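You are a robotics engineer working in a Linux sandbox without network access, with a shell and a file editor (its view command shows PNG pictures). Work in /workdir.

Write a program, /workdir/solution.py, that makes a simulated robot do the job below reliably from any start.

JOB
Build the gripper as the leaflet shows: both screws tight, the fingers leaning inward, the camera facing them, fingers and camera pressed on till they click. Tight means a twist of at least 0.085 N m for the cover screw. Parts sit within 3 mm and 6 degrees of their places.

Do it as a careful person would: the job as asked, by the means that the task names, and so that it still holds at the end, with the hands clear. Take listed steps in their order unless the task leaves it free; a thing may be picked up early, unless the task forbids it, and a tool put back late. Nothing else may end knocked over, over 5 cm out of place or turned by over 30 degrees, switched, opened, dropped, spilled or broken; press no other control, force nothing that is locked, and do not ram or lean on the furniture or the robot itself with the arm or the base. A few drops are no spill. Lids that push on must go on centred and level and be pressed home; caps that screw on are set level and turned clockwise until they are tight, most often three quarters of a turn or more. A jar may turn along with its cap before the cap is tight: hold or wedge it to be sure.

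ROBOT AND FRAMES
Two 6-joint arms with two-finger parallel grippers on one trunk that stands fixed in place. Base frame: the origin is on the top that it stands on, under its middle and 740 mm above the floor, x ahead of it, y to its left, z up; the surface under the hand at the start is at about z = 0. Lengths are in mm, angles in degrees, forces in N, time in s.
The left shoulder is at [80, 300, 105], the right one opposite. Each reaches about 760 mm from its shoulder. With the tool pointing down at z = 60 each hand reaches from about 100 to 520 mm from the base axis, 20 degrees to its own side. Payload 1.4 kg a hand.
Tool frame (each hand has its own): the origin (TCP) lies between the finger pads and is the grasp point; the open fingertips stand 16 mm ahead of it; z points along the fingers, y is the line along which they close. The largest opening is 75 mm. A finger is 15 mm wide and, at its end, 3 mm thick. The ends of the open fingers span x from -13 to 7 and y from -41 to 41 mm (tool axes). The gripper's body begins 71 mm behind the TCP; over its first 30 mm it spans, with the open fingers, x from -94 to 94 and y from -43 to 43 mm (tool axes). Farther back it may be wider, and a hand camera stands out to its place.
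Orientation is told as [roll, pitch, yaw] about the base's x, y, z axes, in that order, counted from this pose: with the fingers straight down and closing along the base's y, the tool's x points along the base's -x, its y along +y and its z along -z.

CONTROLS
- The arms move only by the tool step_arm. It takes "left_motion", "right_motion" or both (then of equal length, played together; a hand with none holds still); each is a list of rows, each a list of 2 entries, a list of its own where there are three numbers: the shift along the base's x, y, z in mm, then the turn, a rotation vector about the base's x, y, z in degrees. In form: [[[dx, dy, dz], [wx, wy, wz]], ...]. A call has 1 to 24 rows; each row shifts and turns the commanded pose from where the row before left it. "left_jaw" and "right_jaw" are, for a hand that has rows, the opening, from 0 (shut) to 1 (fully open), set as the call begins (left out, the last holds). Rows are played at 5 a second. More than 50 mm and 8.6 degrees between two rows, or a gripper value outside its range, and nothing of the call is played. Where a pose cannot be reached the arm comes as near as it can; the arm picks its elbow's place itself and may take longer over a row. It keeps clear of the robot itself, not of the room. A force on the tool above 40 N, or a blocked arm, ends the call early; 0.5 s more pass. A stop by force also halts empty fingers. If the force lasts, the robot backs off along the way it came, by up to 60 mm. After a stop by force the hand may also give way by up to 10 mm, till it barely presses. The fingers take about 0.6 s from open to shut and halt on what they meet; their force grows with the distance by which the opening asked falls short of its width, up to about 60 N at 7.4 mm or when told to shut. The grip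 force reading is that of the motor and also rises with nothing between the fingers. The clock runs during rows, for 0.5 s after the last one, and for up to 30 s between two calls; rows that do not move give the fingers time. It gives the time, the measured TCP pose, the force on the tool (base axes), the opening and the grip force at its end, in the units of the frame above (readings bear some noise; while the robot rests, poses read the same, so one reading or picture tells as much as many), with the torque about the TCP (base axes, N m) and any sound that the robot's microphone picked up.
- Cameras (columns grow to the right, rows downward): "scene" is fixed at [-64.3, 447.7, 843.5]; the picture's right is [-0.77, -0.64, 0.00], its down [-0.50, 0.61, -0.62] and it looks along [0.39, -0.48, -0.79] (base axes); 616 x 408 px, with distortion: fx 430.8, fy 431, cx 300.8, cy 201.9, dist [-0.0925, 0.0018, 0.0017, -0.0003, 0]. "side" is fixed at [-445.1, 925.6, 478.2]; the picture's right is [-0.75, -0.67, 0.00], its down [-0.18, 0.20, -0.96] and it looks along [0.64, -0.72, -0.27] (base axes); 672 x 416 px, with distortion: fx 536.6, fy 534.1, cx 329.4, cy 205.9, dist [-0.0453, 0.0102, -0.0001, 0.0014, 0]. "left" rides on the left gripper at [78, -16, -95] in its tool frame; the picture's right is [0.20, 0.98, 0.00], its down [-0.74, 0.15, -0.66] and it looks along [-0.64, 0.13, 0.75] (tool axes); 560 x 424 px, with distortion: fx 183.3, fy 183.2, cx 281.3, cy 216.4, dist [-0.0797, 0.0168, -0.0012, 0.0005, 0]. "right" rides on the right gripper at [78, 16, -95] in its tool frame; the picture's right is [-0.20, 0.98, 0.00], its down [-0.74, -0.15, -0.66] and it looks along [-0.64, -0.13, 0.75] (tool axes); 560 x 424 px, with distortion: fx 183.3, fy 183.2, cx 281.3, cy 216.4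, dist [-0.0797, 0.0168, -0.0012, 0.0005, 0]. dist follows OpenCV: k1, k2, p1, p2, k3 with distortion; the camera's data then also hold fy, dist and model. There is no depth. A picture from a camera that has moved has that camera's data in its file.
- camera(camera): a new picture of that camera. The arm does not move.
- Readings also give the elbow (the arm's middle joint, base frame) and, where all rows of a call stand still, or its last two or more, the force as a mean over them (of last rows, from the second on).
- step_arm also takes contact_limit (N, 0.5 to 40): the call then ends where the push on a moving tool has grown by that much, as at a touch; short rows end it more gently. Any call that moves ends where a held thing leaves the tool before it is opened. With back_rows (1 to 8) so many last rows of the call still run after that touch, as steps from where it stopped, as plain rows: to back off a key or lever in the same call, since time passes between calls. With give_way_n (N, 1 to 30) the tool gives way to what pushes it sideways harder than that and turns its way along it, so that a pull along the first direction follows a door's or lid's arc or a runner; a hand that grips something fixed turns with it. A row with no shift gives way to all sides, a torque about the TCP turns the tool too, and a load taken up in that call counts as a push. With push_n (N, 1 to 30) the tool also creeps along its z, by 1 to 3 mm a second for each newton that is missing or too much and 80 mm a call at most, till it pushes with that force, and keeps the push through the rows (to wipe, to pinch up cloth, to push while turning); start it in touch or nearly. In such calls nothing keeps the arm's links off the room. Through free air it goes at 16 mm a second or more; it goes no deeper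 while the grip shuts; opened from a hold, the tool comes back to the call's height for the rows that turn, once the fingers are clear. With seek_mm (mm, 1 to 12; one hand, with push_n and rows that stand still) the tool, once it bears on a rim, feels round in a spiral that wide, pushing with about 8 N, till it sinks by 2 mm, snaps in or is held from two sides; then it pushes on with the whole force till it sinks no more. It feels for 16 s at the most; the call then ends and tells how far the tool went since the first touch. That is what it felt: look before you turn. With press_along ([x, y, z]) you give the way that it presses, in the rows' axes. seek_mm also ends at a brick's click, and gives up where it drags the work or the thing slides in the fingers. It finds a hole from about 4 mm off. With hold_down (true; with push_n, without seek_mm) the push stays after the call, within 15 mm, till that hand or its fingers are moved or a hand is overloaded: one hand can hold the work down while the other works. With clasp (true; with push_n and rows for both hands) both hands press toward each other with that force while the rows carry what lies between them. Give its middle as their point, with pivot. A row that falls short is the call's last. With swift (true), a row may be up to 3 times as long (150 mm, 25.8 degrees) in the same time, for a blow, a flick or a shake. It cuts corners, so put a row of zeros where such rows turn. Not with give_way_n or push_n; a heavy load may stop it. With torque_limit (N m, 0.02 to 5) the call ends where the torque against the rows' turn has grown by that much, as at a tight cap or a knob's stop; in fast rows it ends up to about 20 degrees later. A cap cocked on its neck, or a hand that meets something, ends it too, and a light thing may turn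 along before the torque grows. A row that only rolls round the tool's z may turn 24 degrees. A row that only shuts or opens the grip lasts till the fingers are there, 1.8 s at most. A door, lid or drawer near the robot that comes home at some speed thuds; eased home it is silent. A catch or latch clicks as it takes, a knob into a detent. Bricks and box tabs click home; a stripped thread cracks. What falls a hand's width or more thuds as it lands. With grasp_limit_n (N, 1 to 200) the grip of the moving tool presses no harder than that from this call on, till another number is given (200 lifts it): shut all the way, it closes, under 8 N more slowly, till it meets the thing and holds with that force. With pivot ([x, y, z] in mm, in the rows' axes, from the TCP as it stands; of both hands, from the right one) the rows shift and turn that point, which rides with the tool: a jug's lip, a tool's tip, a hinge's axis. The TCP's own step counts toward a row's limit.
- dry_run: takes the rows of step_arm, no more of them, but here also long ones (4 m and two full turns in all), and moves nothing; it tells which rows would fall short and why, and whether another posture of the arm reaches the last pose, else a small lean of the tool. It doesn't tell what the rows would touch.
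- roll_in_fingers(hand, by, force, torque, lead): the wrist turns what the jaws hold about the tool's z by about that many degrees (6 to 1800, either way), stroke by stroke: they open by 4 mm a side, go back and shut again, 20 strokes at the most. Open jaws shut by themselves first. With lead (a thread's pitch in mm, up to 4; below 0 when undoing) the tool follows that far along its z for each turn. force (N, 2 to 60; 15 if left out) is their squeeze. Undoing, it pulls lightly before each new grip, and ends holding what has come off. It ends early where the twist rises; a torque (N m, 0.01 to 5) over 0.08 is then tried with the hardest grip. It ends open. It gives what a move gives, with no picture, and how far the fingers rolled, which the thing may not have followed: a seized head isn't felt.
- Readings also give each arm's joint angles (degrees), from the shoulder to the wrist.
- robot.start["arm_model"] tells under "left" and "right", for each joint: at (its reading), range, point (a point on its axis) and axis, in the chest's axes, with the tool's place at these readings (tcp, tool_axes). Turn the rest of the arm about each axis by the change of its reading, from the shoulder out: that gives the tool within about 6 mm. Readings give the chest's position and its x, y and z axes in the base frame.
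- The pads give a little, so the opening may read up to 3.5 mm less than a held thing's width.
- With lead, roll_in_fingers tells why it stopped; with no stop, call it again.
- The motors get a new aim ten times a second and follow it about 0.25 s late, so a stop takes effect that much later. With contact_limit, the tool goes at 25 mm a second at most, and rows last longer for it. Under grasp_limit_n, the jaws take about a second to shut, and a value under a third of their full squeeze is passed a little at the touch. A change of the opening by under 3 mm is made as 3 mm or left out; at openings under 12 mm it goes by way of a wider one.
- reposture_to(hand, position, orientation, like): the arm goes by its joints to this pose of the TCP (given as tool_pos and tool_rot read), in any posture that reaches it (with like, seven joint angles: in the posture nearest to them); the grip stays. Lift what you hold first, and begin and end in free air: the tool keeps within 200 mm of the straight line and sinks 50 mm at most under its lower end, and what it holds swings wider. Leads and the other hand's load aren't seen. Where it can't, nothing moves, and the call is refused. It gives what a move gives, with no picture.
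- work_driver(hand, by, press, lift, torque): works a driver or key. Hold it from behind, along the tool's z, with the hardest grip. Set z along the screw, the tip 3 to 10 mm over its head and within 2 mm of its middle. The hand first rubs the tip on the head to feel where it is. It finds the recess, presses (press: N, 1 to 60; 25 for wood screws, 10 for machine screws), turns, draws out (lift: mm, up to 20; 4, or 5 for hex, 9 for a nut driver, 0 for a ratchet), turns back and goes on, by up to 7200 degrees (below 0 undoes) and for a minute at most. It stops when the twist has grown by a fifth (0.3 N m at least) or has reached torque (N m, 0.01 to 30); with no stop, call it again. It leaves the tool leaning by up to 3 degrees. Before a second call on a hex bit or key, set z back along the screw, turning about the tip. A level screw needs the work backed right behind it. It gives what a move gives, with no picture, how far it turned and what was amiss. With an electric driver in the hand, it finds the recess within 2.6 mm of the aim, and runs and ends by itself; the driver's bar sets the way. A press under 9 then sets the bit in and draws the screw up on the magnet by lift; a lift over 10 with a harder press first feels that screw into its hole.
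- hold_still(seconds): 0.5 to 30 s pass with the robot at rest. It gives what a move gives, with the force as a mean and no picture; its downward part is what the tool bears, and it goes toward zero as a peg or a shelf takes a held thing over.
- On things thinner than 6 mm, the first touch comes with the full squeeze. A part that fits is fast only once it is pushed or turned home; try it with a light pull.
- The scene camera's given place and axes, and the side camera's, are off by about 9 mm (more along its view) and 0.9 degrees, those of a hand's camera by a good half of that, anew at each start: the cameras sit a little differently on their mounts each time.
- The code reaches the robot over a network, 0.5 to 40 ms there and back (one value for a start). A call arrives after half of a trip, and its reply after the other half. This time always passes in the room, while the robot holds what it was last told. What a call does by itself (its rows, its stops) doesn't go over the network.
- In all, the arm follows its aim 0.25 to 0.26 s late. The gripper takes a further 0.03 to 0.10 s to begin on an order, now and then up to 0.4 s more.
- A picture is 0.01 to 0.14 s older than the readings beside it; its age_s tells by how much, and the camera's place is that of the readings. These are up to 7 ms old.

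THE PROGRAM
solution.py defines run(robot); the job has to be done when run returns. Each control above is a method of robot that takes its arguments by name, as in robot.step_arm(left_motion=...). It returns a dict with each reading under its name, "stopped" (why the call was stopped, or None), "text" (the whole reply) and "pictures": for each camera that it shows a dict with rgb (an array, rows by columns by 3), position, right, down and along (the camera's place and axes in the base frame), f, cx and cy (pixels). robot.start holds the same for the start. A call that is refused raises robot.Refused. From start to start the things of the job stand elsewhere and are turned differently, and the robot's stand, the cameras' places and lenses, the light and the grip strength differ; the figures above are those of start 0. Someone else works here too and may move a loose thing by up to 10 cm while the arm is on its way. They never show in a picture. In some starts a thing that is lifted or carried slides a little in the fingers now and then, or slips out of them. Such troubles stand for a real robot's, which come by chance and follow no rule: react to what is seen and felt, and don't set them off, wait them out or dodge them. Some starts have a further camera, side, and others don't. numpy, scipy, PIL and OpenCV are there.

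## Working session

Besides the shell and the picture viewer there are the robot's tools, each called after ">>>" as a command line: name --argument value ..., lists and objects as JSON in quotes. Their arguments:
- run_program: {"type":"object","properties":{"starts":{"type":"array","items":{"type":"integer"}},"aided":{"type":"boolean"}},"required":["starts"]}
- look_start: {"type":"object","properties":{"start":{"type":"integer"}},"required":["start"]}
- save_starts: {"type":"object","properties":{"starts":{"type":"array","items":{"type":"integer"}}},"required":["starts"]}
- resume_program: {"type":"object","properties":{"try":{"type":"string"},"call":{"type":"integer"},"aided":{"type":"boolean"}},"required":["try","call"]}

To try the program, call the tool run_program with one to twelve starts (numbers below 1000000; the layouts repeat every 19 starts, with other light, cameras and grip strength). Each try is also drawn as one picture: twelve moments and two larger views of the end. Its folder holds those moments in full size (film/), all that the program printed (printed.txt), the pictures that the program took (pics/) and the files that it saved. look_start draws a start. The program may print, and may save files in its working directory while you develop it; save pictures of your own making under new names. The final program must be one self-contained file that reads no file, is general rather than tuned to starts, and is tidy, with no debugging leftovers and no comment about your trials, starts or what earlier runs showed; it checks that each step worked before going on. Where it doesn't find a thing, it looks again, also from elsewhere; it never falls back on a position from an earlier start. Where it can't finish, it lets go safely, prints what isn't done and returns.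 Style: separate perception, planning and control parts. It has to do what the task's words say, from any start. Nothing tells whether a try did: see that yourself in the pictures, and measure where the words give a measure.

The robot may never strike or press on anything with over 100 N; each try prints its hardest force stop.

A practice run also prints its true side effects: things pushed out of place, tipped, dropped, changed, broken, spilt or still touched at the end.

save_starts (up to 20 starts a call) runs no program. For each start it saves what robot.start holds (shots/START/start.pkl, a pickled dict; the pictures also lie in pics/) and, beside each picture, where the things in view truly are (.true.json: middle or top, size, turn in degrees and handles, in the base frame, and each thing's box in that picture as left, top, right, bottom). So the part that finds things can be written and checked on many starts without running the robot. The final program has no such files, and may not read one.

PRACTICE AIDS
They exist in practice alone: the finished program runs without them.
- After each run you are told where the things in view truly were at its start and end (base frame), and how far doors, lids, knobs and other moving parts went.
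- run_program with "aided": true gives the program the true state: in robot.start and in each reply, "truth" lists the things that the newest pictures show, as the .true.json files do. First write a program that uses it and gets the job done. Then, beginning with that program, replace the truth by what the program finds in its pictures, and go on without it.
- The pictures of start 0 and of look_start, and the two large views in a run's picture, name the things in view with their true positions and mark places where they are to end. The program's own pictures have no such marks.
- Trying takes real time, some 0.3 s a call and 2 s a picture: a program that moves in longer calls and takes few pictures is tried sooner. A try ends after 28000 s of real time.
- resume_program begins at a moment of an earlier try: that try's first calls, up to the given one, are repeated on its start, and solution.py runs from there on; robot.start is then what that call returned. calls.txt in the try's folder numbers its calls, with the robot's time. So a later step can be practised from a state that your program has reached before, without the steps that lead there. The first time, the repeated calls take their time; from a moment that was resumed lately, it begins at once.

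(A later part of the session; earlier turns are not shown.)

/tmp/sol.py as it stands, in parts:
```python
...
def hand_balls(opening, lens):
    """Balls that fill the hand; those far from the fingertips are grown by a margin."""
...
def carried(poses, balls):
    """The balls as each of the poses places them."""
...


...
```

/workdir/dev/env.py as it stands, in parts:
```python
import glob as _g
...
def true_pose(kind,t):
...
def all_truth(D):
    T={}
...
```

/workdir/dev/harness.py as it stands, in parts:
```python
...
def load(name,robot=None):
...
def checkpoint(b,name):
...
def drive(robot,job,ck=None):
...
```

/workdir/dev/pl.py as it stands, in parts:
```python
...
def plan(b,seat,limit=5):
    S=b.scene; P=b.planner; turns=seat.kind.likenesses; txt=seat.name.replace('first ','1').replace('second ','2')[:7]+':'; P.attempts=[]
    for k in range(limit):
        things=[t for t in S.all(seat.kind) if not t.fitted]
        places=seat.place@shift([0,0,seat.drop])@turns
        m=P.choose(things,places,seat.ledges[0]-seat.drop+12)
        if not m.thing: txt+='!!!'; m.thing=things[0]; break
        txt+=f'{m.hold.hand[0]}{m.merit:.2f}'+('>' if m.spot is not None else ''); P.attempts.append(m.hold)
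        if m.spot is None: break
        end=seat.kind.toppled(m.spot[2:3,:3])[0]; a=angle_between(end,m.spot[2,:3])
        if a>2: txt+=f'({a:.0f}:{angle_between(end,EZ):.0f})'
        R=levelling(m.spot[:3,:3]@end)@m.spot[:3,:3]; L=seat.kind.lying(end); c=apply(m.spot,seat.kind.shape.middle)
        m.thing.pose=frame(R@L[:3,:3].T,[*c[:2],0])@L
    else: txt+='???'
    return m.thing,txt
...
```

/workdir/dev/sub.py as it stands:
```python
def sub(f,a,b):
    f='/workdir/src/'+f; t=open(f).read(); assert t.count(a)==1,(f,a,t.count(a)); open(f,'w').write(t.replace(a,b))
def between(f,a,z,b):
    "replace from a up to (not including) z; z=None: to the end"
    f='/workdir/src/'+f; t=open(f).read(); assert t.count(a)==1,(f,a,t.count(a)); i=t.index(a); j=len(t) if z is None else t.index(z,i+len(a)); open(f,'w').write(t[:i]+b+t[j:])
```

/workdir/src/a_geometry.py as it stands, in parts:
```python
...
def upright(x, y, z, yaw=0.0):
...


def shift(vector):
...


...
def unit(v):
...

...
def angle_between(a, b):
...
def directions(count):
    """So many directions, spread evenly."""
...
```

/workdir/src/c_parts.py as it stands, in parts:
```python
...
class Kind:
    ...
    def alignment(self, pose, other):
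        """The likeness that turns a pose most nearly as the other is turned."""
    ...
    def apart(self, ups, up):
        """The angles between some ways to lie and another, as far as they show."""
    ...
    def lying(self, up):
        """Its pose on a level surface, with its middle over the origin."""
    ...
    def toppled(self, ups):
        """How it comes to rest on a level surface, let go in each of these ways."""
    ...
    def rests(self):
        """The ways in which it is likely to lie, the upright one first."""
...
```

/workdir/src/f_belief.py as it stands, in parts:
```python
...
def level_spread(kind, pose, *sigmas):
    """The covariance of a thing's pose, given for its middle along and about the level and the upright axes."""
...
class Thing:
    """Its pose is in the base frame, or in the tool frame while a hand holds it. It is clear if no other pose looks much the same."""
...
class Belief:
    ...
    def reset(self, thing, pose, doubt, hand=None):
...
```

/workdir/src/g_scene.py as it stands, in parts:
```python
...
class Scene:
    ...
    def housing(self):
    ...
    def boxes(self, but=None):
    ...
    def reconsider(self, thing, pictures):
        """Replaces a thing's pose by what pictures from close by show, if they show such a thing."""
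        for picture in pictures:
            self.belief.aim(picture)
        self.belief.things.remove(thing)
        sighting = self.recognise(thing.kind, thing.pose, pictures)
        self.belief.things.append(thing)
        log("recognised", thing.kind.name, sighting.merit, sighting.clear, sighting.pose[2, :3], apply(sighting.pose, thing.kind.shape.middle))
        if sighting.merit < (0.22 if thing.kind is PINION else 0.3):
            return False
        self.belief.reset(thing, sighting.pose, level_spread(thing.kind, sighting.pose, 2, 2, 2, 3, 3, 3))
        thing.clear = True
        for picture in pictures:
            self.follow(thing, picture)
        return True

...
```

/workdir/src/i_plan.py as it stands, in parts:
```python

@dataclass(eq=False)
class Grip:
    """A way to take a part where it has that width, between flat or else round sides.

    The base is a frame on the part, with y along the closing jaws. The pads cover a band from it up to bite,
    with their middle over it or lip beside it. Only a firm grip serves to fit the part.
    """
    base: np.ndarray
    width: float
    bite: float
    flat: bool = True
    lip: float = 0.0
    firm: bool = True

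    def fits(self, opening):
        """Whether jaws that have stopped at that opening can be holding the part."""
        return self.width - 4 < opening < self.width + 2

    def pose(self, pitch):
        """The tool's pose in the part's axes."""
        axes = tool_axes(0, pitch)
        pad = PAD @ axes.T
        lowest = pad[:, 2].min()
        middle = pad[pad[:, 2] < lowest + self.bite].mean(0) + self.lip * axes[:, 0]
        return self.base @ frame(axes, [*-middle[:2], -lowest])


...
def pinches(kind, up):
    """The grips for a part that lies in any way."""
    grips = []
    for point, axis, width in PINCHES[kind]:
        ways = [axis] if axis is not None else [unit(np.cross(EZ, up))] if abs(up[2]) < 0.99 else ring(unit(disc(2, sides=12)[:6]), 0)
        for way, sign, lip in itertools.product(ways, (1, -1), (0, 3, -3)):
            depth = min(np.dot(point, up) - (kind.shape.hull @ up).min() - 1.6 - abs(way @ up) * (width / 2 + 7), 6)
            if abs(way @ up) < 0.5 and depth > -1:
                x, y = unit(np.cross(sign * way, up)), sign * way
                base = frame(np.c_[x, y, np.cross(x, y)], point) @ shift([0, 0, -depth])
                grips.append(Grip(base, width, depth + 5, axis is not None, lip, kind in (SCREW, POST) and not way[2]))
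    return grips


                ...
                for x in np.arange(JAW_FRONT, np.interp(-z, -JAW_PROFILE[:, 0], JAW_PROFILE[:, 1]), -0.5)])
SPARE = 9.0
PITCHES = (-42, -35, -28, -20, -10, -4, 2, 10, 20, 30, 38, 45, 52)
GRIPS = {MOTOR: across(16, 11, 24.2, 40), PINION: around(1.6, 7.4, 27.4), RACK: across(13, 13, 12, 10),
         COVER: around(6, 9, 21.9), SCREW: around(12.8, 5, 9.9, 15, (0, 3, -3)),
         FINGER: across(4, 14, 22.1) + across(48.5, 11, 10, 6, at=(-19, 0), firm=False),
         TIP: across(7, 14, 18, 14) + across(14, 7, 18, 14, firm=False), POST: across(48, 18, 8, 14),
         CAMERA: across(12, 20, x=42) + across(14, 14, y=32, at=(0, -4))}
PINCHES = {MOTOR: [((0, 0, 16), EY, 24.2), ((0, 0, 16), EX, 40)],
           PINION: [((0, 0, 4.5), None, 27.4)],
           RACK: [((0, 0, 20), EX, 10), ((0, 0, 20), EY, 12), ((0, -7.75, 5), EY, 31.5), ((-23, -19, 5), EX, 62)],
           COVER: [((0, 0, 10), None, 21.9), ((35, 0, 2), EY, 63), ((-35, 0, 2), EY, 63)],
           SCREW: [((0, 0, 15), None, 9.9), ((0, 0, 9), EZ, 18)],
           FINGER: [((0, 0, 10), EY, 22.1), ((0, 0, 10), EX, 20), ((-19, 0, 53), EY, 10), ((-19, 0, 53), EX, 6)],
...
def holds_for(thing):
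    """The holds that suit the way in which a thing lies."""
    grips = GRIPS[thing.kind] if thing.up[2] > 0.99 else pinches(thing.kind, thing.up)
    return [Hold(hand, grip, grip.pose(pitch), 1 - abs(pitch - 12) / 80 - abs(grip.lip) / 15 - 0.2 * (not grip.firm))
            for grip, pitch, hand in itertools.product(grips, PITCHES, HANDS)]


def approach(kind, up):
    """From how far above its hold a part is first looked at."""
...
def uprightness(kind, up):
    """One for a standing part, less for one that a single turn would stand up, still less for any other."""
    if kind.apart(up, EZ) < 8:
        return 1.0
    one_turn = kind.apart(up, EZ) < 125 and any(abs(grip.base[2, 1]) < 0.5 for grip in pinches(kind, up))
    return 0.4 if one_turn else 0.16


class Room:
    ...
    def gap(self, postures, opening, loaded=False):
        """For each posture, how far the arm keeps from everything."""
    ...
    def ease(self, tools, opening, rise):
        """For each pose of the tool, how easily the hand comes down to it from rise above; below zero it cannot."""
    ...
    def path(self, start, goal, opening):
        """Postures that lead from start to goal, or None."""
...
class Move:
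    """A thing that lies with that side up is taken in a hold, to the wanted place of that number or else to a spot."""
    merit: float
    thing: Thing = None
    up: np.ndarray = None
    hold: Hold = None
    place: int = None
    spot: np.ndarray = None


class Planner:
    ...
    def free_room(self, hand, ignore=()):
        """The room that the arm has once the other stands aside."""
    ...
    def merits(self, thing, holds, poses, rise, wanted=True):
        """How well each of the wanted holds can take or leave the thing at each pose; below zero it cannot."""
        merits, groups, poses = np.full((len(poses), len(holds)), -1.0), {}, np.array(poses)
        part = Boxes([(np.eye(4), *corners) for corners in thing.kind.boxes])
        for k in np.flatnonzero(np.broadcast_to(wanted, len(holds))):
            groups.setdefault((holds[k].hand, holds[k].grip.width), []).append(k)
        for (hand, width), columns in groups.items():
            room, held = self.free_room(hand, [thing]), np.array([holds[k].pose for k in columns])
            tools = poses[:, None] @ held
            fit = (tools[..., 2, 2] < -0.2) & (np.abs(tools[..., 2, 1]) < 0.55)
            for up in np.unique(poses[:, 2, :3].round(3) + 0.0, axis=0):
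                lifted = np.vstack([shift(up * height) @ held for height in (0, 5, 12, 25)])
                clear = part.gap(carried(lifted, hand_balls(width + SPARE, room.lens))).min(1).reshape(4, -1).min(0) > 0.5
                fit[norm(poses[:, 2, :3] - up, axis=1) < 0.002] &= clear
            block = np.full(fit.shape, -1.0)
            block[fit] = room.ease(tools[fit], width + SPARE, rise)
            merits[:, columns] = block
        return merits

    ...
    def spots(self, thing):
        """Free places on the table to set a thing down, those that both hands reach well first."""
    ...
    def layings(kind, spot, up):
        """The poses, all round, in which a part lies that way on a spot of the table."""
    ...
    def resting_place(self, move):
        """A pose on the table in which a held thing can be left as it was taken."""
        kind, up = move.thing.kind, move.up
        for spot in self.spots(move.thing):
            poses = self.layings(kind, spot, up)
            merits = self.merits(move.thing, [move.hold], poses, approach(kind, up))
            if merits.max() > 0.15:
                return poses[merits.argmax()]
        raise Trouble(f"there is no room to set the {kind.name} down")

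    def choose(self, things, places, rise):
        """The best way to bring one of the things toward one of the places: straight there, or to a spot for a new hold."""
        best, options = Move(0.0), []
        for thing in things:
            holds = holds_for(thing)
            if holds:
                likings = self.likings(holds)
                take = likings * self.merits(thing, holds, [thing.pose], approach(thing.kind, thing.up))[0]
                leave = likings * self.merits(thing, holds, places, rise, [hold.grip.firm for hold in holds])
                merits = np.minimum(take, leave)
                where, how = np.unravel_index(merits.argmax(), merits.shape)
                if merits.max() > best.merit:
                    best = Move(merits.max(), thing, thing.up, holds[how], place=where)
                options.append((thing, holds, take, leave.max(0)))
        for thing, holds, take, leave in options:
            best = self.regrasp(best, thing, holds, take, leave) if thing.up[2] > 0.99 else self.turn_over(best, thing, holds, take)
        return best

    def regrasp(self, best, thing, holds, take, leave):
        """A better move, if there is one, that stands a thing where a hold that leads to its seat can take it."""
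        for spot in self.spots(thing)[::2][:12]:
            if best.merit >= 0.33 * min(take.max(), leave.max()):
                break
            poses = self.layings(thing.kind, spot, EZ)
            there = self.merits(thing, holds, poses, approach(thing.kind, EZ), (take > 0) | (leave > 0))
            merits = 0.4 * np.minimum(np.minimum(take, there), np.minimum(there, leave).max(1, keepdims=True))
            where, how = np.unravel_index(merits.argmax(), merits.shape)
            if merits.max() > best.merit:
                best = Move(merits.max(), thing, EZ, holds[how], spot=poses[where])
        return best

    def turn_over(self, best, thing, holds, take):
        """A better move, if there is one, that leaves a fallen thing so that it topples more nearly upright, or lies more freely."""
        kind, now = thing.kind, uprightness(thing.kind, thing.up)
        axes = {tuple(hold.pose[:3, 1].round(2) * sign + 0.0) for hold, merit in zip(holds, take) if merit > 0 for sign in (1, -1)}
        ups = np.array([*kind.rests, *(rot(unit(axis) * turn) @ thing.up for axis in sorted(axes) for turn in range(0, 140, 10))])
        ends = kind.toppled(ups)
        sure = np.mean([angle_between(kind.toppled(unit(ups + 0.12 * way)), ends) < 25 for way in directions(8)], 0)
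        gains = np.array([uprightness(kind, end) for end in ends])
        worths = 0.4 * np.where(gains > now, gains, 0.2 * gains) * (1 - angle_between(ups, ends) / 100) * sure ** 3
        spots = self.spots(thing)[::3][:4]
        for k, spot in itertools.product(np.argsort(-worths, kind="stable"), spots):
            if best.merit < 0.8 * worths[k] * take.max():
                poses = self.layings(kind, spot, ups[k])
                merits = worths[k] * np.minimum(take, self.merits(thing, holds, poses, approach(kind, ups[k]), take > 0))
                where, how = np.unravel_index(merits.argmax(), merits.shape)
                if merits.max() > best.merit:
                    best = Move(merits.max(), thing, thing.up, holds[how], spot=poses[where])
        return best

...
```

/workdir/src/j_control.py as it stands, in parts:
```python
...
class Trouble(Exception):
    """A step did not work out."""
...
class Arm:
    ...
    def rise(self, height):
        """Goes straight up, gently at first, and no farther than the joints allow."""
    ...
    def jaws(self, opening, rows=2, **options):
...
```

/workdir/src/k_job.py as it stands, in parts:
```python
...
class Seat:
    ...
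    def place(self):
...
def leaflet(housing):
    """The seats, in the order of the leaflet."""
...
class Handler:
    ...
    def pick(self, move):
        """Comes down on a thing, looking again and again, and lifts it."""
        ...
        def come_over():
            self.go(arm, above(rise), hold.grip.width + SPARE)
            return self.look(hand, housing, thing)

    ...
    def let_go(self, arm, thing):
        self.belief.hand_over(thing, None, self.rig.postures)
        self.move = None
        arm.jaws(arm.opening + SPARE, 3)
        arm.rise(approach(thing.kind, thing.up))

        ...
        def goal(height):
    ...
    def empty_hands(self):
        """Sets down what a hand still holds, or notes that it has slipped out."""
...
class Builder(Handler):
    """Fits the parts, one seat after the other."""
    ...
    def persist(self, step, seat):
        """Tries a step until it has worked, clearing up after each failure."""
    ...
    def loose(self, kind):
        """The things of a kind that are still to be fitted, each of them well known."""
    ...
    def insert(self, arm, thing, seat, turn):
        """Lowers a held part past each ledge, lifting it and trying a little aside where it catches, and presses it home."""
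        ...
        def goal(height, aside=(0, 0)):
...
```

View /workdir/runs/037_start5/film.png

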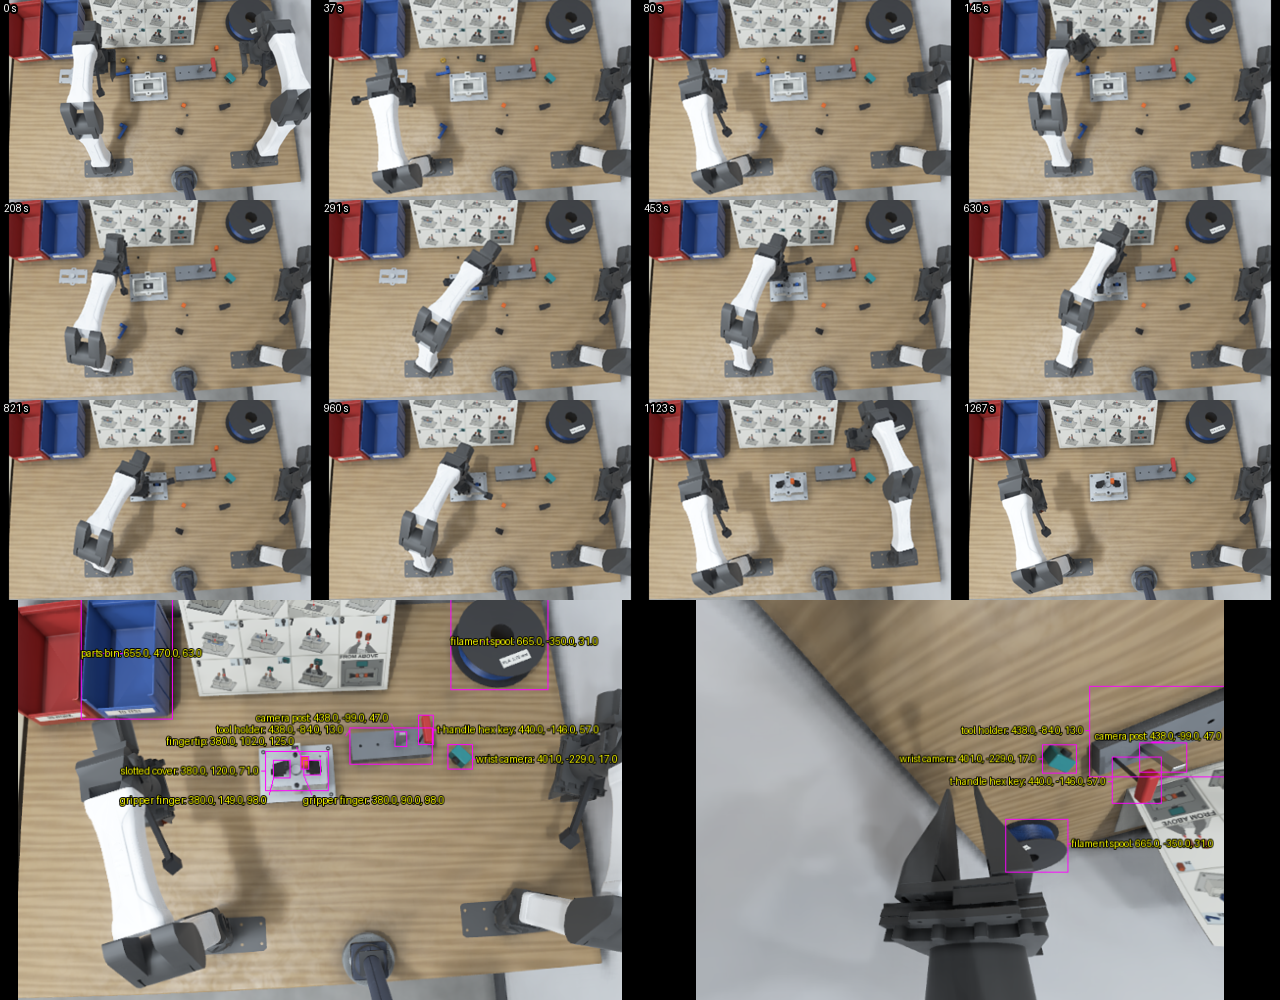

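```bash
cd /workdir/dev; python - <<'EOF'
from sub import *
sub('i_plan.py','''grip.pose(pitch), 1 - abs(pitch - 12) / 80 - abs(grip.lip) / 15 - 0.2 * (not grip.firm))''','''grip.pose(pitch), (1 - abs(pitch - 12) / 80) * (1 - abs(grip.lip) / 15) * (1 if grip.firm else 0.8))''')
EOF
cat ev.py | head -40; cat > t29.py <<'EOF'
from pl import *
import copy
lay=sys.argv[1]; rng=np.random.default_rng(int(sys.argv[2])); only=sys.argv[3:] 
n,b=load(f'/tmp/st{lay}.pkl'); S=b.scene; P=b.planner; b.seats=leaflet(S.housing)
for seat in b.seats:
    kind=seat.kind; loose=[t for t in S.all(kind) if not t.fitted]; thing=loose[0]
    if 'second' not in seat.name and (not only or kind.name in only):
      for o in loose[1:]: S.belief.things.remove(o)
      for up in kind.rests[1:]:
        for rep in range(2):
            while True:
                xy=rng.uniform([120,-330],[520,330]); ball=np.array([[*xy,kind.shape.radius+1,kind.shape.radius]])
                if S.boxes(thing).gap(ball)[0]>0 and P.clutter.gap(ball)[0]>0: break
            thing.pose=upright(*xy,0,rng.uniform(0,360))@kind.lying(up); t0=time.time()
            _,txt=plan(b,seat,7); log(kind.name,up,xy.round(),txt,round(time.time()-t0))
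      S.belief.things+=loose[1:]
    thing.pose=seat.place@shift([0,0,-THREAD*(kind is SCREW)]); thing.fitted=True; seat.thing=thing
EOF
(OMP_NUM_THREADS=1 timeout 560 python t29.py 5 0 motor pinion 'toothed slide' cover screw > /tmp/p1.txt 2>&1 &  OMP_NUM_THREADS=1 timeout 560 python t29.py 5 0 finger fingertip 'camera post' camera > /tmp/p2.txt 2>&1; wait); cat /tmp/p1.txt /tmp/p2.txt
```

```text
from env import *
import glob
def ck(s,name='survey'):
    return resume(type('R',(),dict(start=None,Refused=None)),sorted(glob.glob(f'/workdir/runs/0[23][90]_start{s}/ck_{name}.pkl'))[-1])
def truths(b):
    T={}
    for n,L in b.truths:
        for t in L: T[(t['name'],tuple(np.round(t['centre'])))]=t
    return list(T.values())
if __name__=='__main__':
  for s in sys.argv[1:]:
    t0=time.time(); n,b=load(f'/tmp/ck{s}.pkl'); S=b.scene; TR=truths(b)
    print('start',s)
    for kind in LOOSE_KINDS:
        if kind is COVER: S.find_post(S.pictures)
        S.search(kind); out=[]; bad=len(S.all(kind))<kind.count
        tr=[true_pose(kind,t) for t in TR if t['name']==TRUE_NAME[kind.name]]
        for th in S.all(kind):
            P=min(tr,key=lambda P:norm(P[:3,3]-th.pose[:3,3]))
            dy=wrap(yaw_of(th.pose)-yaw_of(P),kind.period or 1e-9)
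            if kind is FINGER: pass
            out.append(f"{(th.pose-P)[:3,3].round(1)} {dy:.1f}")
            bad|=norm((th.pose-P)[:3,3])>5 or abs(dy)>6
        ms=sorted([float(d[0]) for d in S.debug],reverse=True)
        dd=[m for m,p in S.debug if p and min(norm(P[:2,3]-p) for P in tr)>12]; gg=[max([m for m,p in S.debug if p and norm(P[:2,3]-p)<12]+[0]) for P in tr]
        weak=min(gg)<max(dd+[0.05])+0.15
        weak|=not all(t.clear for t in S.all(kind)); out+=['UNCLEAR' for t in S.all(kind) if not t.clear]
        if bad or weak: print(f'  {"BAD" if bad else "   "} {kind.name:14}',*out,'|',[(float(m),p) for m,p in S.debug if m>0.15],'true',[P[:2,3].round().tolist() for P in tr] if bad else '')
    P=[true_pose(POST,t) for t in TR if t['name']=='camera post'][0]; log('  post',(S.all(POST)[0].pose-P)[:3,3],'t',time.time()-t0)
    b.planner.clutter=Clutter(S); b.seats=leaflet(S.housing); save((n,b),f'/tmp/st{s}.pkl')
motor [0.00 -1.00 -0.00] [375.00 -152.00] motor:r0.07>(10:0)l0.71 1
motor [0.00 -1.00 -0.00] [127.00 207.00] motor:!!! 0
motor [-1.00 -0.00 -0.00] [337.00 287.00] motor:l0.15>(40:0)l0.71 2
motor [-1.00 -0.00 -0.00] [133.00 152.00] motor:l0.20>(30:0)l0.71 2
motor [0.52 0.00 -0.86] [131.00 -248.00] motor:!!! 0
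motor [0.52 0.00 -0.86] [273.00 328.00] motor:l0.09>(9:90)r0.20>(20:0)l0.71 3
pinion [-0.26 0.97 -0.00] [174.00 146.00] pinion:r0.17>(40:180)l0.05>r0.05>l0.05>l0.05>l0.05>r0.05>??? 15
pinion [-0.26 0.97 -0.00] [244.00 -9.00] pinion:r0.17>(30:0)l0.83 5
pinion [0.71 -0.71 0.00] [494.00 -94.00] pinion:!!! 0
pinion [0.71 -0.71 0.00] [249.00 62.00] pinion:r0.17>(30:0)l0.83 5
pinion [-0.87 0.50 -0.00] [277.00 258.00] pinion:l0.17>(30:180)r0.05>r0.05>l0.05>r0.05>l0.05>l0.05>??? 17
pinion [-0.87 0.50 -0.00] [369.00 -275.00] pinion:r0.17>(30:0)l0.83 5
toothed slide [0.00 0.69 -0.72] [471.00 -291.00] 1slide:r0.11>r0.16>(30:0)l0.97 8
toothed slide [0.00 0.69 -0.72] [141.00 -63.00] 1slide:r0.12>r0.20>(30:0)l0.42 6
toothed slide [0.38 -0.93 -0.00] [156.00 53.00] 1slide:l0.02>l0.16>(45:0)l0.97 4
toothed slide [0.38 -0.93 -0.00] [162.00 85.00] 1slide:l0.14>(45:0)l0.97 2
toothed slide [-0.00 1.00 0.00] [296.00 300.00] 1slide:l0.20>(20:0)l0.97 5
toothed slide [-0.00 1.00 0.00] [290.00 79.00] 1slide:r0.20>(20:0)l0.42 2
toothed slide [-1.00 -0.00 -0.00] [286.00 155.00] 1slide:r0.17>(30:0)l0.97 4
toothed slide [-1.00 -0.00 -0.00] [493.00 -254.00] 1slide:r0.17>(40:0)l0.97 2
cover [0.00 0.00 -1.00] [491.00 309.00] cover:l0.08>(60:0)l0.97 1
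cover [0.00 0.00 -1.00] [465.00 318.00] cover:l0.08>(60:0)l0.97 1
screw [-0.00 0.00 -1.00] [180.00 312.00] 1screw:l0.03>(52:79)r0.61 14
screw [-0.00 0.00 -1.00] [213.00 199.00] 1screw:l0.06>(41:79)l0.03>r0.53 55
screw [0.55 -0.82 0.19] [226.00 26.00] 1screw:r0.34 1
screw [0.55 -0.82 0.19] [492.00 -303.00] 1screw:r0.02>r0.44 3
finger [-0.85 -0.00 -0.53] [375.00 -152.00] 1finger:r0.02>l0.02>r0.02>l0.02>r0.02>l0.01>r0.01>??? 13
finger [-0.85 -0.00 -0.53] [485.00 70.00] 1finger:l0.02>r0.02>l0.02>r0.02>l0.01>r0.01>l0.01>??? 14
finger [-0.00 -0.99 -0.11] [337.00 287.00] 1finger:l0.02>l0.02>r0.02>l0.01>r0.01>l0.01>r0.01>??? 4
finger [-0.00 -0.99 -0.11] [133.00 152.00] 1finger:l0.02>r0.02>l0.01>r0.01>l0.01>r0.01>l0.01>??? 5
finger [-0.00 0.99 -0.11] [240.00 -51.00] 1finger:r0.02>l0.02>r0.01>l0.01>r0.01>l0.01>r0.01>??? 5
finger [-0.00 0.99 -0.11] [170.00 113.00] 1finger:l0.02>r0.02>l0.02>r0.01>l0.01>r0.01>l0.01>??? 5
finger [0.96 0.00 0.29] [366.00 -77.00] 1finger:r0.26>l0.97 1
finger [0.96 0.00 0.29] [512.00 122.00] 1finger:l0.02>r0.26>l0.97 3
fingertip [-1.00 -0.00 -0.00] [174.00 146.00] 1finger:l0.16>(20:0)l0.97 3
fingertip [-1.00 -0.00 -0.00] [244.00 -9.00] 1finger:r0.16>(20:0)l0.97 4
fingertip [-0.00 -1.00 -0.00] [494.00 -94.00] 1finger:r0.02>r0.17>(30:0)l0.97 6
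fingertip [-0.00 -1.00 -0.00] [249.00 62.00] 1finger:r0.17>(30:0)l0.97 7
fingertip [-0.00 -0.00 -1.00] [277.00 258.00] 1finger:l0.07>(30:90)r0.03>(20:0)l0.97 12
fingertip [-0.00 -0.00 -1.00] [369.00 -275.00] 1finger:r0.07>(30:90)r0.17>(30:0)l0.97 13
camera post [0.00 -1.00 0.00] [471.00 -291.00] camera :r0.07>l0.97 1
camera post [0.00 -1.00 0.00] [180.00 -33.00] camera :l0.07>l0.97 1
camera post [1.00 -0.00 0.00] [212.00 -296.00] camera :r0.34 0
camera post [1.00 -0.00 0.00] [199.00 -270.00] camera :r0.34 0
camera [-0.00 -1.00 -0.00] [239.00 114.00] camera:l0.20>(20:0)l0.90 4
camera [-0.00 -1.00 -0.00] [162.00 85.00] camera:l0.20>(20:0)l0.90 4
camera [0.00 -0.00 -1.00] [296.00 300.00] camera:l0.08>(20:90)l0.09>(30:0)l0.68 10
camera [0.00 -0.00 -1.00] [290.00 79.00] camera:r0.08>(20:90)r0.20>(20:0)l0.90 13
camera [0.00 0.82 0.58] [500.00 -26.00] camera:r0.29>l0.63 1
camera [0.00 0.82 0.58] [319.00 19.00] camera:r0.29>l0.63 1
camera [-1.00 0.00 0.00] [286.00 155.00] camera:r0.20>(20:0)l0.90 4
camera [-1.00 0.00 0.00] [493.00 -254.00] camera:r0.20>(30:0)l0.79 3
camera [1.00 -0.00 0.00] [491.00 309.00] camera:l0.20>(20:0)l0.90 2
camera [1.00 -0.00 0.00] [465.00 318.00] camera:l0.20>(20:0)l0.90 2
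camera [0.62 0.78 0.00] [180.00 312.00] camera:l0.02>r0.20>(20:0)l0.90 7
camera [0.62 0.78 0.00] [213.00 199.00] camera:l0.10>r0.20>(20:0)l0.90 7
camera [-0.62 0.78 0.00] [226.00 26.00] camera:l0.12>l0.20>(20:0)l0.79 4
camera [-0.62 0.78 0.00] [492.00 -303.00] camera:r0.05>l0.20>(30:0)l0.79 3
camera [-0.00 1.00 -0.00] [366.00 -311.00] camera:r0.20>(20:0)l0.63 2
camera [-0.00 1.00 -0.00] [126.00 170.00] camera:l0.02>r0.20>(20:0)l0.90 6
```

```bash
cd /workdir/dev; cat > t30.py <<'EOF'
from pl import *
n,b=load('/tmp/st5.pkl'); S=b.scene; P=b.planner; b.seats=leaflet(S.housing)
def probe(kind,up,xy,yaw,tos):
    thing=S.all(kind)[0]; up=unit(up); thing.pose=upright(*xy,0,yaw)@kind.lying(up); holds=holds_for(thing)
    take=P.merits(thing,holds,[thing.pose],approach(kind,up))[0]
    G={}
    for h,t in zip(holds,take): G.setdefault((h.grip.width,tuple(h.grip.base[:3,1].round(1)),h.grip.lip),[]).append((h,t))
    for k,v in G.items():
        T=np.array([t for h,t in v]).reshape(len(PITCHES),2).max(1)
        line=''.join('+' if t>0 else '.' for t in T)
        for to in tos:
            M=P.merits(thing,[h for h,t in v],P.layings(kind,P.spots(thing)[0],unit(to)),approach(kind,unit(to))).max(0).reshape(len(PITCHES),2).max(1)
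            line+=' '+''.join('+' if t>0 else '.' for t in M)
        if k[2]==0: log(k,line)
    tos=np.array([unit(t) for t in tos]); ends=kind.toppled(tos); log(ends,[angle_between(kind.toppled(unit(tos+0.12*w)),ends)<25 for w in directions(8)])
if __name__=='__main__':
  probe(FINGER,FINGER.rests[2],(240,-51),30,[EZ,[0,-.17,1],[0,-.34,1]])
  probe(FINGER,FINGER.rests[1],(240,-51),30,[[-.5,0,.86],[-.6,0,.8],[-.7,0,.7]])
  probe(MOTOR,MOTOR.rests[1],(127,207),30,[EZ])
EOF
OMP_NUM_THREADS=1 python t30.py
```

```text
(20,(1.00,0.00,0.00),0) .....++++.... ............. ............. .............
(20,(-1.00,0.00,0.00),0) .........+++. ............. ............. .............
(6,(1.00,0.00,0.00),0) ............. ............. ............. .............
(6,(-1.00,0.00,0.00),0) ............. ............. ............. .............
[[-0.00 -0.00 1.00] [-0.00 -0.00 1.00] [-0.00 -0.00 1.00]] ([True True True],[True True True],[True True True],[True True True],[True True True],[True True True],[True True True],[True True True])
(22.10,(0.00,1.00,0.00),0) .+++++++++++. ............. ............. .............
(22.10,(0.00,-1.00,0.00),0) .+++++++++++. ............. ............+ ..........+++
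(10,(0.00,1.00,0.00),0) ............. ............. ............. .............
(10,(0.00,-1.00,0.00),0) ............. ............. ............. .............
[[-0.00 -0.00 1.00] [-0.85 -0.00 -0.53] [-0.85 -0.00 -0.53]] ([True False True],[True True True],[True True True],[True False True],[False True True],[True True True],[True True True],[False True True])
(40,(1.00,0.00,0.00),0) ............. ............+
(40,(-1.00,0.00,0.00),0) ............. .............
[[-0.00 -0.00 1.00]] ([True],[True],[True],[True],[True],[True],[True],[True])
```

```bash
cd /workdir/dev; python - <<'EOF'
from sub import *
between('i_plan.py','PINCHES = {','\n\n\n@dataclass(eq=False)\nclass Hold','''PINCHES = {MOTOR: [((0, 0, 16), EY, 24.2), ((0, 0, 16), EX, 40), ((0, 0, 36), EX, 6.1), ((0, 0, 36), EY, 6.1)],
           PINION: [((0, 0, 4.5), None, 27.4), ((0, 0, 4.5), EZ, 8.9)],
           RACK: [((0, 0, 20), EX, 10), ((0, 0, 20), EY, 12), ((0, -7.75, 5), EY, 31.5), ((-23, -19, 5), EX, 62),
                  ((-35, -19, 5), EZ, 9.9), ((-35, -17, 5), EY, 13.5)],
           COVER: [((0, 0, 10), None, 21.9), ((35, 0, 2), EY, 63), ((-35, 0, 2), EY, 63)],
           SCREW: [((0, 0, 15), None, 9.9), ((0, 0, 9), EZ, 18)],
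           FINGER: [((0, 0, 10), EY, 22.1), ((0, 0, 10), EX, 20), ((-19, 0, 57), EY, 10), ((-19, 0, 57), EX, 6)],
           TIP: [((0, 0, 13), EX, 14), ((0, 0, 13), EY, 18), ((0, 0, 11.5), EZ, 23)],
           POST: [((0, 0, z), axis, width) for z in (17, 42, 68) for axis, width in ((EX, 14), (EY, 8))],
           CAMERA: [((0, 0, 19), EX, 42), ((0, -4, 20), EY, 32), ((0, 0, 17), EZ, 34)]}''')
sub('g_scene.py','''        self.belief.reset(thing, sighting.pose, level_spread(thing.kind, sighting.pose, 2, 2, 2, 3, 3, 3))
''','''        pose = sighting.pose @ thing.kind.alignment(sighting.pose, np.eye(4))
        self.belief.reset(thing, pose, level_spread(thing.kind, pose, 2, 2, 2, 3, 3, 3))
''')
sub('i_plan.py','kind.apart(up, EZ) < 125 and','kind.apart(up, EZ) < 110 and')
s=open('pl.py').read()
s=s.replace("[*c[:2],0])@L\n","[*c[:2],0])@L; m.thing.pose=m.thing.pose@seat.kind.alignment(m.thing.pose,np.eye(4))\n")
open('pl.py','w').write(s)
EOF
OMP_NUM_THREADS=1 python t30.py;  OMP_NUM_THREADS=1 timeout 560 python t29.py 5 0 finger
```

```text
(20,(1.00,0.00,0.00),0) .....++++.... ............. ............. .............
(20,(-1.00,0.00,0.00),0) .........+++. ............. ............. .............
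(6,(1.00,0.00,0.00),0) ..........+.. ..........+++ ..........+++ ..........+++
(6,(-1.00,0.00,0.00),0) .......+..... ............. ............. .............
[[-0.00 -0.00 1.00] [-0.00 -0.00 1.00] [-0.00 -0.00 1.00]] ([True True True],[True True True],[True True True],[True True True],[True True True],[True True True],[True True True],[True True True])
(22.10,(0.00,1.00,0.00),0) .+++++++++++. ............. ............. .............
(22.10,(0.00,-1.00,0.00),0) .+++++++++++. ............. ............+ ..........+++
(10,(0.00,1.00,0.00),0) ............. ............. ...+......... ...+.........
(10,(0.00,-1.00,0.00),0) ............. .........++.+ .........++.+ .........++.+
[[-0.00 -0.00 1.00] [-0.85 -0.00 -0.53] [-0.85 -0.00 -0.53]] ([True False True],[True True True],[True True True],[True False True],[False True True],[True True True],[True True True],[False True True])
(40,(1.00,0.00,0.00),0) ............. ............+
(40,(-1.00,0.00,0.00),0) ............. .............
(6.10,(1.00,0.00,0.00),0) ............. .............
(6.10,(-1.00,0.00,0.00),0) ............. .............
[[-0.00 -0.00 1.00]] ([True],[True],[True],[True],[True],[True],[True],[True])
finger [-0.85 -0.00 -0.53] [375.00 -152.00] 1finger:r0.03>(65:73)l0.28>l0.41 2
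finger [-0.85 -0.00 -0.53] [485.00 70.00] 1finger:l0.03>(65:73)r0.28>l0.97 2
finger [-0.00 -0.99 -0.11] [337.00 287.00] 1finger:l0.09>(16:0)r0.82 1
finger [-0.00 -0.99 -0.11] [133.00 152.00] 1finger:l0.02>l0.17>r0.90 2
finger [-0.00 0.99 -0.11] [240.00 -51.00] 1finger:r0.20>l0.97 1
finger [-0.00 0.99 -0.11] [170.00 113.00] 1finger:l0.02>r0.09>(16:0)r0.39>l0.97 3
finger [0.96 0.00 0.29] [366.00 -77.00] 1finger:r0.28>l0.97 1
finger [0.96 0.00 0.29] [512.00 122.00] 1finger:l0.02>r0.28>l0.97 3
```

```bash
cd /workdir/dev; python - <<'EOF'
from sub import *
sub('i_plan.py','''    with their middle over it or lip beside it. Only a firm grip serves to fit the part.
''','''    with their middle over it or lip beside it. Only a firm grip serves to fit the part.
    The jaws come down wider than the part by spare.
''')
sub('i_plan.py','''    firm: bool = True

''','''    firm: bool = True
    spare: float = SPARE

    @property
    def opening(self):
        return self.width + self.spare

''')
sub('i_plan.py','''SPARE = 9.0
''','')
sub('i_plan.py','''

@dataclass(eq=False)
class Grip:''','''

SPARE = 9.0


@dataclass(eq=False)
class Grip:''')
sub('i_plan.py','for point, axis, width in PINCHES[kind]:','for point, axis, width, *spare in PINCHES[kind]:')
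sub('i_plan.py','kind in (SCREW, POST) and not way[2]))','kind in (SCREW, POST) and not way[2], *spare))')
sub('i_plan.py','((-19, 0, 57), EY, 10), ((-19, 0, 57), EX, 6)]','((-19, 0, 57), EY, 10, 18), ((-19, 0, 57), EX, 6, 18)]')
between('i_plan.py','            groups.setdefault((holds[k].hand','            merits[:, columns] = block','''            groups.setdefault((holds[k].hand, holds[k].grip.width, holds[k].grip.opening), []).append(k)
        for (hand, width, opening), columns in groups.items():
            room, held = self.free_room(hand, [thing]), np.array([holds[k].pose for k in columns])
            tools = poses[:, None] @ held
            fit = (tools[..., 2, 2] < -0.2) & (np.abs(tools[..., 2, 1]) < 0.55)
            fit &= part.gap(carried(held, hand_balls(width + SPARE, room.lens))).min(1) > 0
            for up in np.unique(poses[:, 2, :3].round(3) + 0.0, axis=0):
                lifted = np.vstack([shift(up * height) @ held for height in (0, 5, 12, 25)])
                clear = part.gap(carried(lifted, hand_balls(opening, room.lens))).min(1).reshape(4, -1).min(0) > 0.5
                fit[norm(poses[:, 2, :3] - up, axis=1) < 0.002] &= clear
            block = np.full(fit.shape, -1.0)
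            block[fit] = room.ease(tools[fit], opening, rise)
''')
t=open('/workdir/src/k_job.py').read()
t=t.replace('hold.grip.width + SPARE','hold.grip.opening')
t=t.replace('''        self.move = None
        arm.jaws(arm.opening + SPARE, 3)
''','''        grip, self.move = self.move.hold.grip, None
        arm.jaws(grip.opening - 1, 3)
''')
open('/workdir/src/k_job.py','w').write(t)
EOF
OMP_NUM_THREADS=1 python t30.py;  OMP_NUM_THREADS=1 timeout 560 python t29.py 5 0 finger; grep -n "SPARE" ../src/*.py
```

```text
(20,(1.00,0.00,0.00),0) .....++++.... ............. ............. .............
(20,(-1.00,0.00,0.00),0) .........+++. ............. ............. .............
(6,(1.00,0.00,0.00),0) ..........+.. ..........+++ ..........+++ ..........+++
(6,(-1.00,0.00,0.00),0) .......++.... ............. ............. .............
[[-0.00 -0.00 1.00] [-0.00 -0.00 1.00] [-0.00 -0.00 1.00]] ([True True True],[True True True],[True True True],[True True True],[True True True],[True True True],[True True True],[True True True])
(22.10,(0.00,1.00,0.00),0) .+++++++++++. ............. ............. .............
(22.10,(0.00,-1.00,0.00),0) .+++++++++++. ............. ............+ ..........+++
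(10,(0.00,1.00,0.00),0) .....+++++++. .++.......... .+++......... .+++.........
(10,(0.00,-1.00,0.00),0) .......++.... .........++++ .........++++ ........+++++
[[-0.00 -0.00 1.00] [-0.85 -0.00 -0.53] [-0.85 -0.00 -0.53]] ([True False True],[True True True],[True True True],[True False True],[False True True],[True True True],[True True True],[False True True])
(40,(1.00,0.00,0.00),0) ............. ............+
(40,(-1.00,0.00,0.00),0) ............. .............
(6.10,(1.00,0.00,0.00),0) ............. .............
(6.10,(-1.00,0.00,0.00),0) ............. .............
[[-0.00 -0.00 1.00]] ([True],[True],[True],[True],[True],[True],[True],[True])
finger [-0.85 -0.00 -0.53] [375.00 -152.00] 1finger:r0.03>(65:73)l0.28>l0.41 2
finger [-0.85 -0.00 -0.53] [485.00 70.00] 1finger:l0.03>(65:73)r0.28>l0.97 3
finger [-0.00 -0.99 -0.11] [337.00 287.00] 1finger:l0.09>(16:0)r0.82 1
finger [-0.00 -0.99 -0.11] [133.00 152.00] 1finger:l0.02>l0.17>r0.90 2
finger [-0.00 0.99 -0.11] [240.00 -51.00] 1finger:r0.20>l0.97 2
finger [-0.00 0.99 -0.11] [170.00 113.00] 1finger:l0.02>r0.09>(16:0)r0.39>l0.97 4
finger [0.96 0.00 0.29] [366.00 -77.00] 1finger:r0.28>l0.97 1
finger [0.96 0.00 0.29] [512.00 122.00] 1finger:l0.02>r0.28>l0.97 4
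../src/i_plan.py:3:SPARE = 9.0
../src/i_plan.py:20:    spare: float = SPARE
../src/i_plan.py:265:            fit &= part.gap(carried(held, hand_balls(width + SPARE, room.lens))).min(1) > 0
```

```bash
cd /workdir/dev; python - <<'EOF'
from sub import *
sub('i_plan.py','''    """A thing that lies with that side up is taken in a hold, to the wanted place of that number or else to a spot."""
    merit: float
    thing: Thing = None
    up: np.ndarray = None
    hold: Hold = None
    place: int = None
    spot: np.ndarray = None
''','''    """A thing is taken from its source in a hold, to the wanted place of that number or else to a spot."""
    merit: float
    thing: Thing = None
    source: np.ndarray = None
    hold: Hold = None
    place: int = None
    spot: np.ndarray = None

    @property
    def up(self):
        return self.source[2, :3]
''')
sub('i_plan.py','Move(merits.max(), thing, thing.up, holds[how], place=where)','Move(merits.max(), thing, thing.pose, holds[how], place=where)')
sub('i_plan.py','Move(merits.max(), thing, EZ, holds[how], spot=poses[where])','Move(merits.max(), thing, thing.pose, holds[how], spot=poses[where])')
sub('i_plan.py','Move(merits.max(), thing, thing.up, holds[how], spot=poses[where])','Move(merits.max(), thing, thing.pose, holds[how], spot=poses[where])')
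between('i_plan.py','        kind, up = move.thing.kind, move.up\n','\n    def choose','''        kind = move.thing.kind
        for spot in self.spots(move.thing)[::2]:
            poses = self.layings(kind, spot, move.up)
            merits = self.merits(move.thing, [move.hold], poses, approach(kind, move.up))
            if merits.max() > 0.15:
                return poses[merits.argmax()]
        return move.source
''')
EOF
cat > drop.py <<'EOF'
"drop each kind once and bring it upright again"
from env import *
class Done(Exception): pass
def drop_test(b,names,seed=0):
    rng=np.random.default_rng(seed); S=b.scene
    for seat in b.seats: seat.thing=seat.thing or Thing(seat.kind,seat.place,None)
    for seat in [s for s in b.seats if s.name in names]:
        state=dict(dropped=False); pick=Builder.pick
        others=[t for t in S.all(seat.kind) if not t.fitted][1:]
        for t in others: t.fitted=True
        def my_pick(move):
            if state['dropped'] and move.spot is None and (move.up[2]>0.99 or seat.kind is SCREW) and seat.kind not in(POST,MOTOR):
                pick(b,move); raise Done
            pick(b,move)
            if not state['dropped']:
                state['dropped']=True; arm=b.arms[move.hold.hand]; arm.rise(70)
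                here=arm.pose; goal=shift([*((np.array([280,0])-here[:2,3])*rng.uniform(0.2,0.6)),0])@here
                if norm(goal[:2,3]-S.housing.pose[:2,3])>110:
                    try: b.go(arm,goal)
                    except Trouble: pass
                arm.jaws(arm.opening+14,4); raise Trouble('DEV DROP')
        b.pick=my_pick; b.planner.attempts=[]
        try:
            b.persist(b.fit,seat); print('* FITTED',seat.name)
        except Done:
            print('* RECOVERED',seat.name); b.empty_hands()
        except Hopeless as e: print('* HOPELESS',seat.name,e)
        del b.pick
        for t in others: t.fitted=False
        checkpoint(b,seat.name.replace(' ',''))
EOF
cat > ../solution.py <<'EOF'
import sys; sys.path.insert(0,'/workdir/dev')
from drop import *
def run(robot):
    drive(robot,lambda b:drop_test(b,['motor','first slide','first screw','first finger','first fingertip','camera post']),'/workdir/runs/037_start5/ck_stock.pkl')
EOF
(OMP_NUM_THREADS=1 nohup sh -c 'for a in "0 1" "13 2" "6 3"; do python t29.py $a; done' > /tmp/p1.txt 2>&1 &)
```

```text
(no output)
```

>>> resume_program --try "037_start5" --call 48 --aided true

```text
start 5: the program ran to its end; ended at 1126 s after 507 calls; force stops 0; side effects: none; picture: runs/038_start5/film.png
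truly, at the start (base frame, mm): gripper motor middle [513.0, 58.0, 19.0], turned -103.0 degrees; drive pinion middle [516.0, 225.0, 5.0], turned 94.0 degrees; toothed slide middle [207.0, 246.0, 14.0], turned -34.0 degrees; toothed slide middle [466.0, 228.0, 14.0], turned -83.0 degrees; slotted cover middle [458.0, 448.0, 8.0], turned 86.0 degrees; fingertip middle [547.0, -190.0, 12.0], turned -90.0 degrees; fingertip middle [298.0, -24.0, 12.0], turned 150.0 degrees; camera post middle [438.0, -99.0, 47.0], turned -88.0 degrees; cover screw middle [255.0, -34.0, 9.0], turned 178.0 degrees; cover screw middle [522.0, 158.0, 9.0], turned 130.0 degrees; gripper finger middle [191.0, 4.0, 30.0], turned -113.0 degrees; gripper finger middle [281.0, -192.0, 30.0], turned 98.0 degrees; wrist camera middle [401.0, -229.0, 17.0], turned -139.0 degrees; t-handle hex key middle [440.0, -146.0, 57.0], turned -88.0 degrees; tool holder middle [438.0, -84.0, 13.0], turned -88.0 degrees; filament spool middle [665.0, -350.0, 31.0], turned -71.0 degrees
truly, at the end (base frame, mm): gripper motor middle [380.0, 120.0, 43.0], turned 90.0 degrees; drive pinion middle [516.0, 225.0, 5.0], turned 94.0 degrees; toothed slide middle [207.0, 246.0, 14.0], turned -34.0 degrees; toothed slide middle [230.0, 120.0, 14.0], turned 120.0 degrees; slotted cover middle [458.0, 448.0, 8.0], turned 86.0 degrees; fingertip middle [609.0, -175.0, 12.0], turned -108.0 degrees; fingertip middle [298.0, -24.0, 12.0], turned 150.0 degrees; camera post middle [360.0, -138.0, 7.0], turned 91.0 degrees; cover screw middle [269.0, 41.0, 9.0], turned 179.0 degrees; cover screw middle [551.0, 169.0, 4.0], turned 1.0 degrees; gripper finger middle [191.0, 4.0, 30.0], turned -113.0 degrees; gripper finger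 middle [229.0, -120.0, 30.0], turned 150.0 degrees; wrist camera middle [401.0, -229.0, 17.0], turned -139.0 degrees; t-handle hex key middle [440.0, -146.0, 57.0], turned -88.0 degrees; tool holder middle [438.0, -84.0, 13.0], turned -88.0 degrees; filament spool middle [665.0, -350.0, 31.0], turned -71.0 degrees
7,(411.00,-82.00,38.00)
recognised motor 0.07 False [0.03 -1.00 0.00] [273.89 -196.31 14.72]
recognised motor 0.09 False [0.48 0.00 -0.88] [190.11 0.94 16.40]
hunt motor [606.00 74.57 10.00] 6 ((0.43,(485.00,186.00,7.00)),(0.22,(182.00,10.00,17.00)),(0.17,(551.00,-235.00,38.00)),(0.10,(361.00,273.00,12.00)))
recognised motor 0.50 True [0.01 -1.00 0.01] [481.34 185.27 12.15]
SLID 1.01 1.37 [-3.99 0.09 3.04 0.13 2.62 0.12]
motor: the left arm fell short: stopped in row 19 (left hand): the held thing left the tool; the commanded pose is now the measured one
The motor has slipped out of the fingers.
hunt motor [218.09 118.76 10.00] 4 ((0.53,(232.00,116.00,13.00)),(0.19,(87.00,226.00,8.00)),(0.10,(-33.00,-102.00,11.00)),(0.10,(31.00,18.00,37.00)))
recognised motor 0.54 True [-0.01 -1.00 -0.03] [251.62 121.72 12.70]
SLID 1.14 1.35 [-3.19 0.17 4.19 0.67 -1.57 0.41]
hunt motor [229.31 100.57 10.00] 4 ((0.65,(229.00,97.00,13.00)),(0.20,(73.00,201.00,13.00)),(0.15,(295.00,-237.00,13.00)),(0.14,(88.00,-213.00,33.00))
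recognised motor 0.53 True [-0.01 -1.00 0.02] [229.32 115.59 12.37]
hunt motor [227.14 118.96 10.00] 4 ((0.63,(226.00,121.00,1.00)),(0.24,(-26.00,-105.00,1.00)),(0.19,(87.00,227.00,7.00)),(0.12,(30.00,33.00,36.00)))
recognised motor 0.57 True [-0.00 -0.01 1.00] [226.65 120.35 19.96]
SLID 1.10 1.31 [-2.47 0.53 3.25 -0.98 -1.47 -1.18]
* FITTED motor
SLID 1.10 1.41 [6.59 0.05 -0.77 0.35 -0.21 0.67]
first slide: DEV DROP
The toothed slide has slipped out of the fingers.
hunt toothed slide [470.89 216.67 10.00] 4 ((0.61,(472.00,218.00,-0.00)),(0.22,(550.00,493.00,26.00)),(0.11,(539.00,400.00,14.00)),(0,(669.00,-242.00,
recognised toothed slide 0.61 True [0.00 -0.00 1.00] [458.50 237.55 14.72]
* RECOVERED first slide
first screw: DEV DROP
The screw has slipped out of the fingers.
hunt screw [258.74 -25.57 10.00] 4 ((0.61,(259.00,-27.00,1.00)),(0.24,(410.00,-142.00,4.00)),(0.23,(353.00,100.00,11.00)),(0.17,(380.00,130.00,57.00))
recognised screw 0.63 True [-0.00 0.00 1.00] [260.72 -26.78 8.63]
* RECOVERED first screw
first finger: DEV DROP
The finger has slipped out of the fingers.
hunt finger [282.50 -185.77 10.00] 4 ((0.64,(283.00,-184.00,11.00)),(0.15,(392.00,22.00,22.00)),(0.12,(37.00,12.00,12.00)),(0.06,(441.00,152.00,24.00)
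recognised finger 0.56 True [0.96 0.00 0.29] [287.13 -214.67 12.77]
* RECOVERED first finger
first fingertip: it is not where it was
["== firstfingertip: call 522, t=1061.2 real 1193 cpu 121 wait {'step_arm': 835.5, 'camera': 156.9}"]
```

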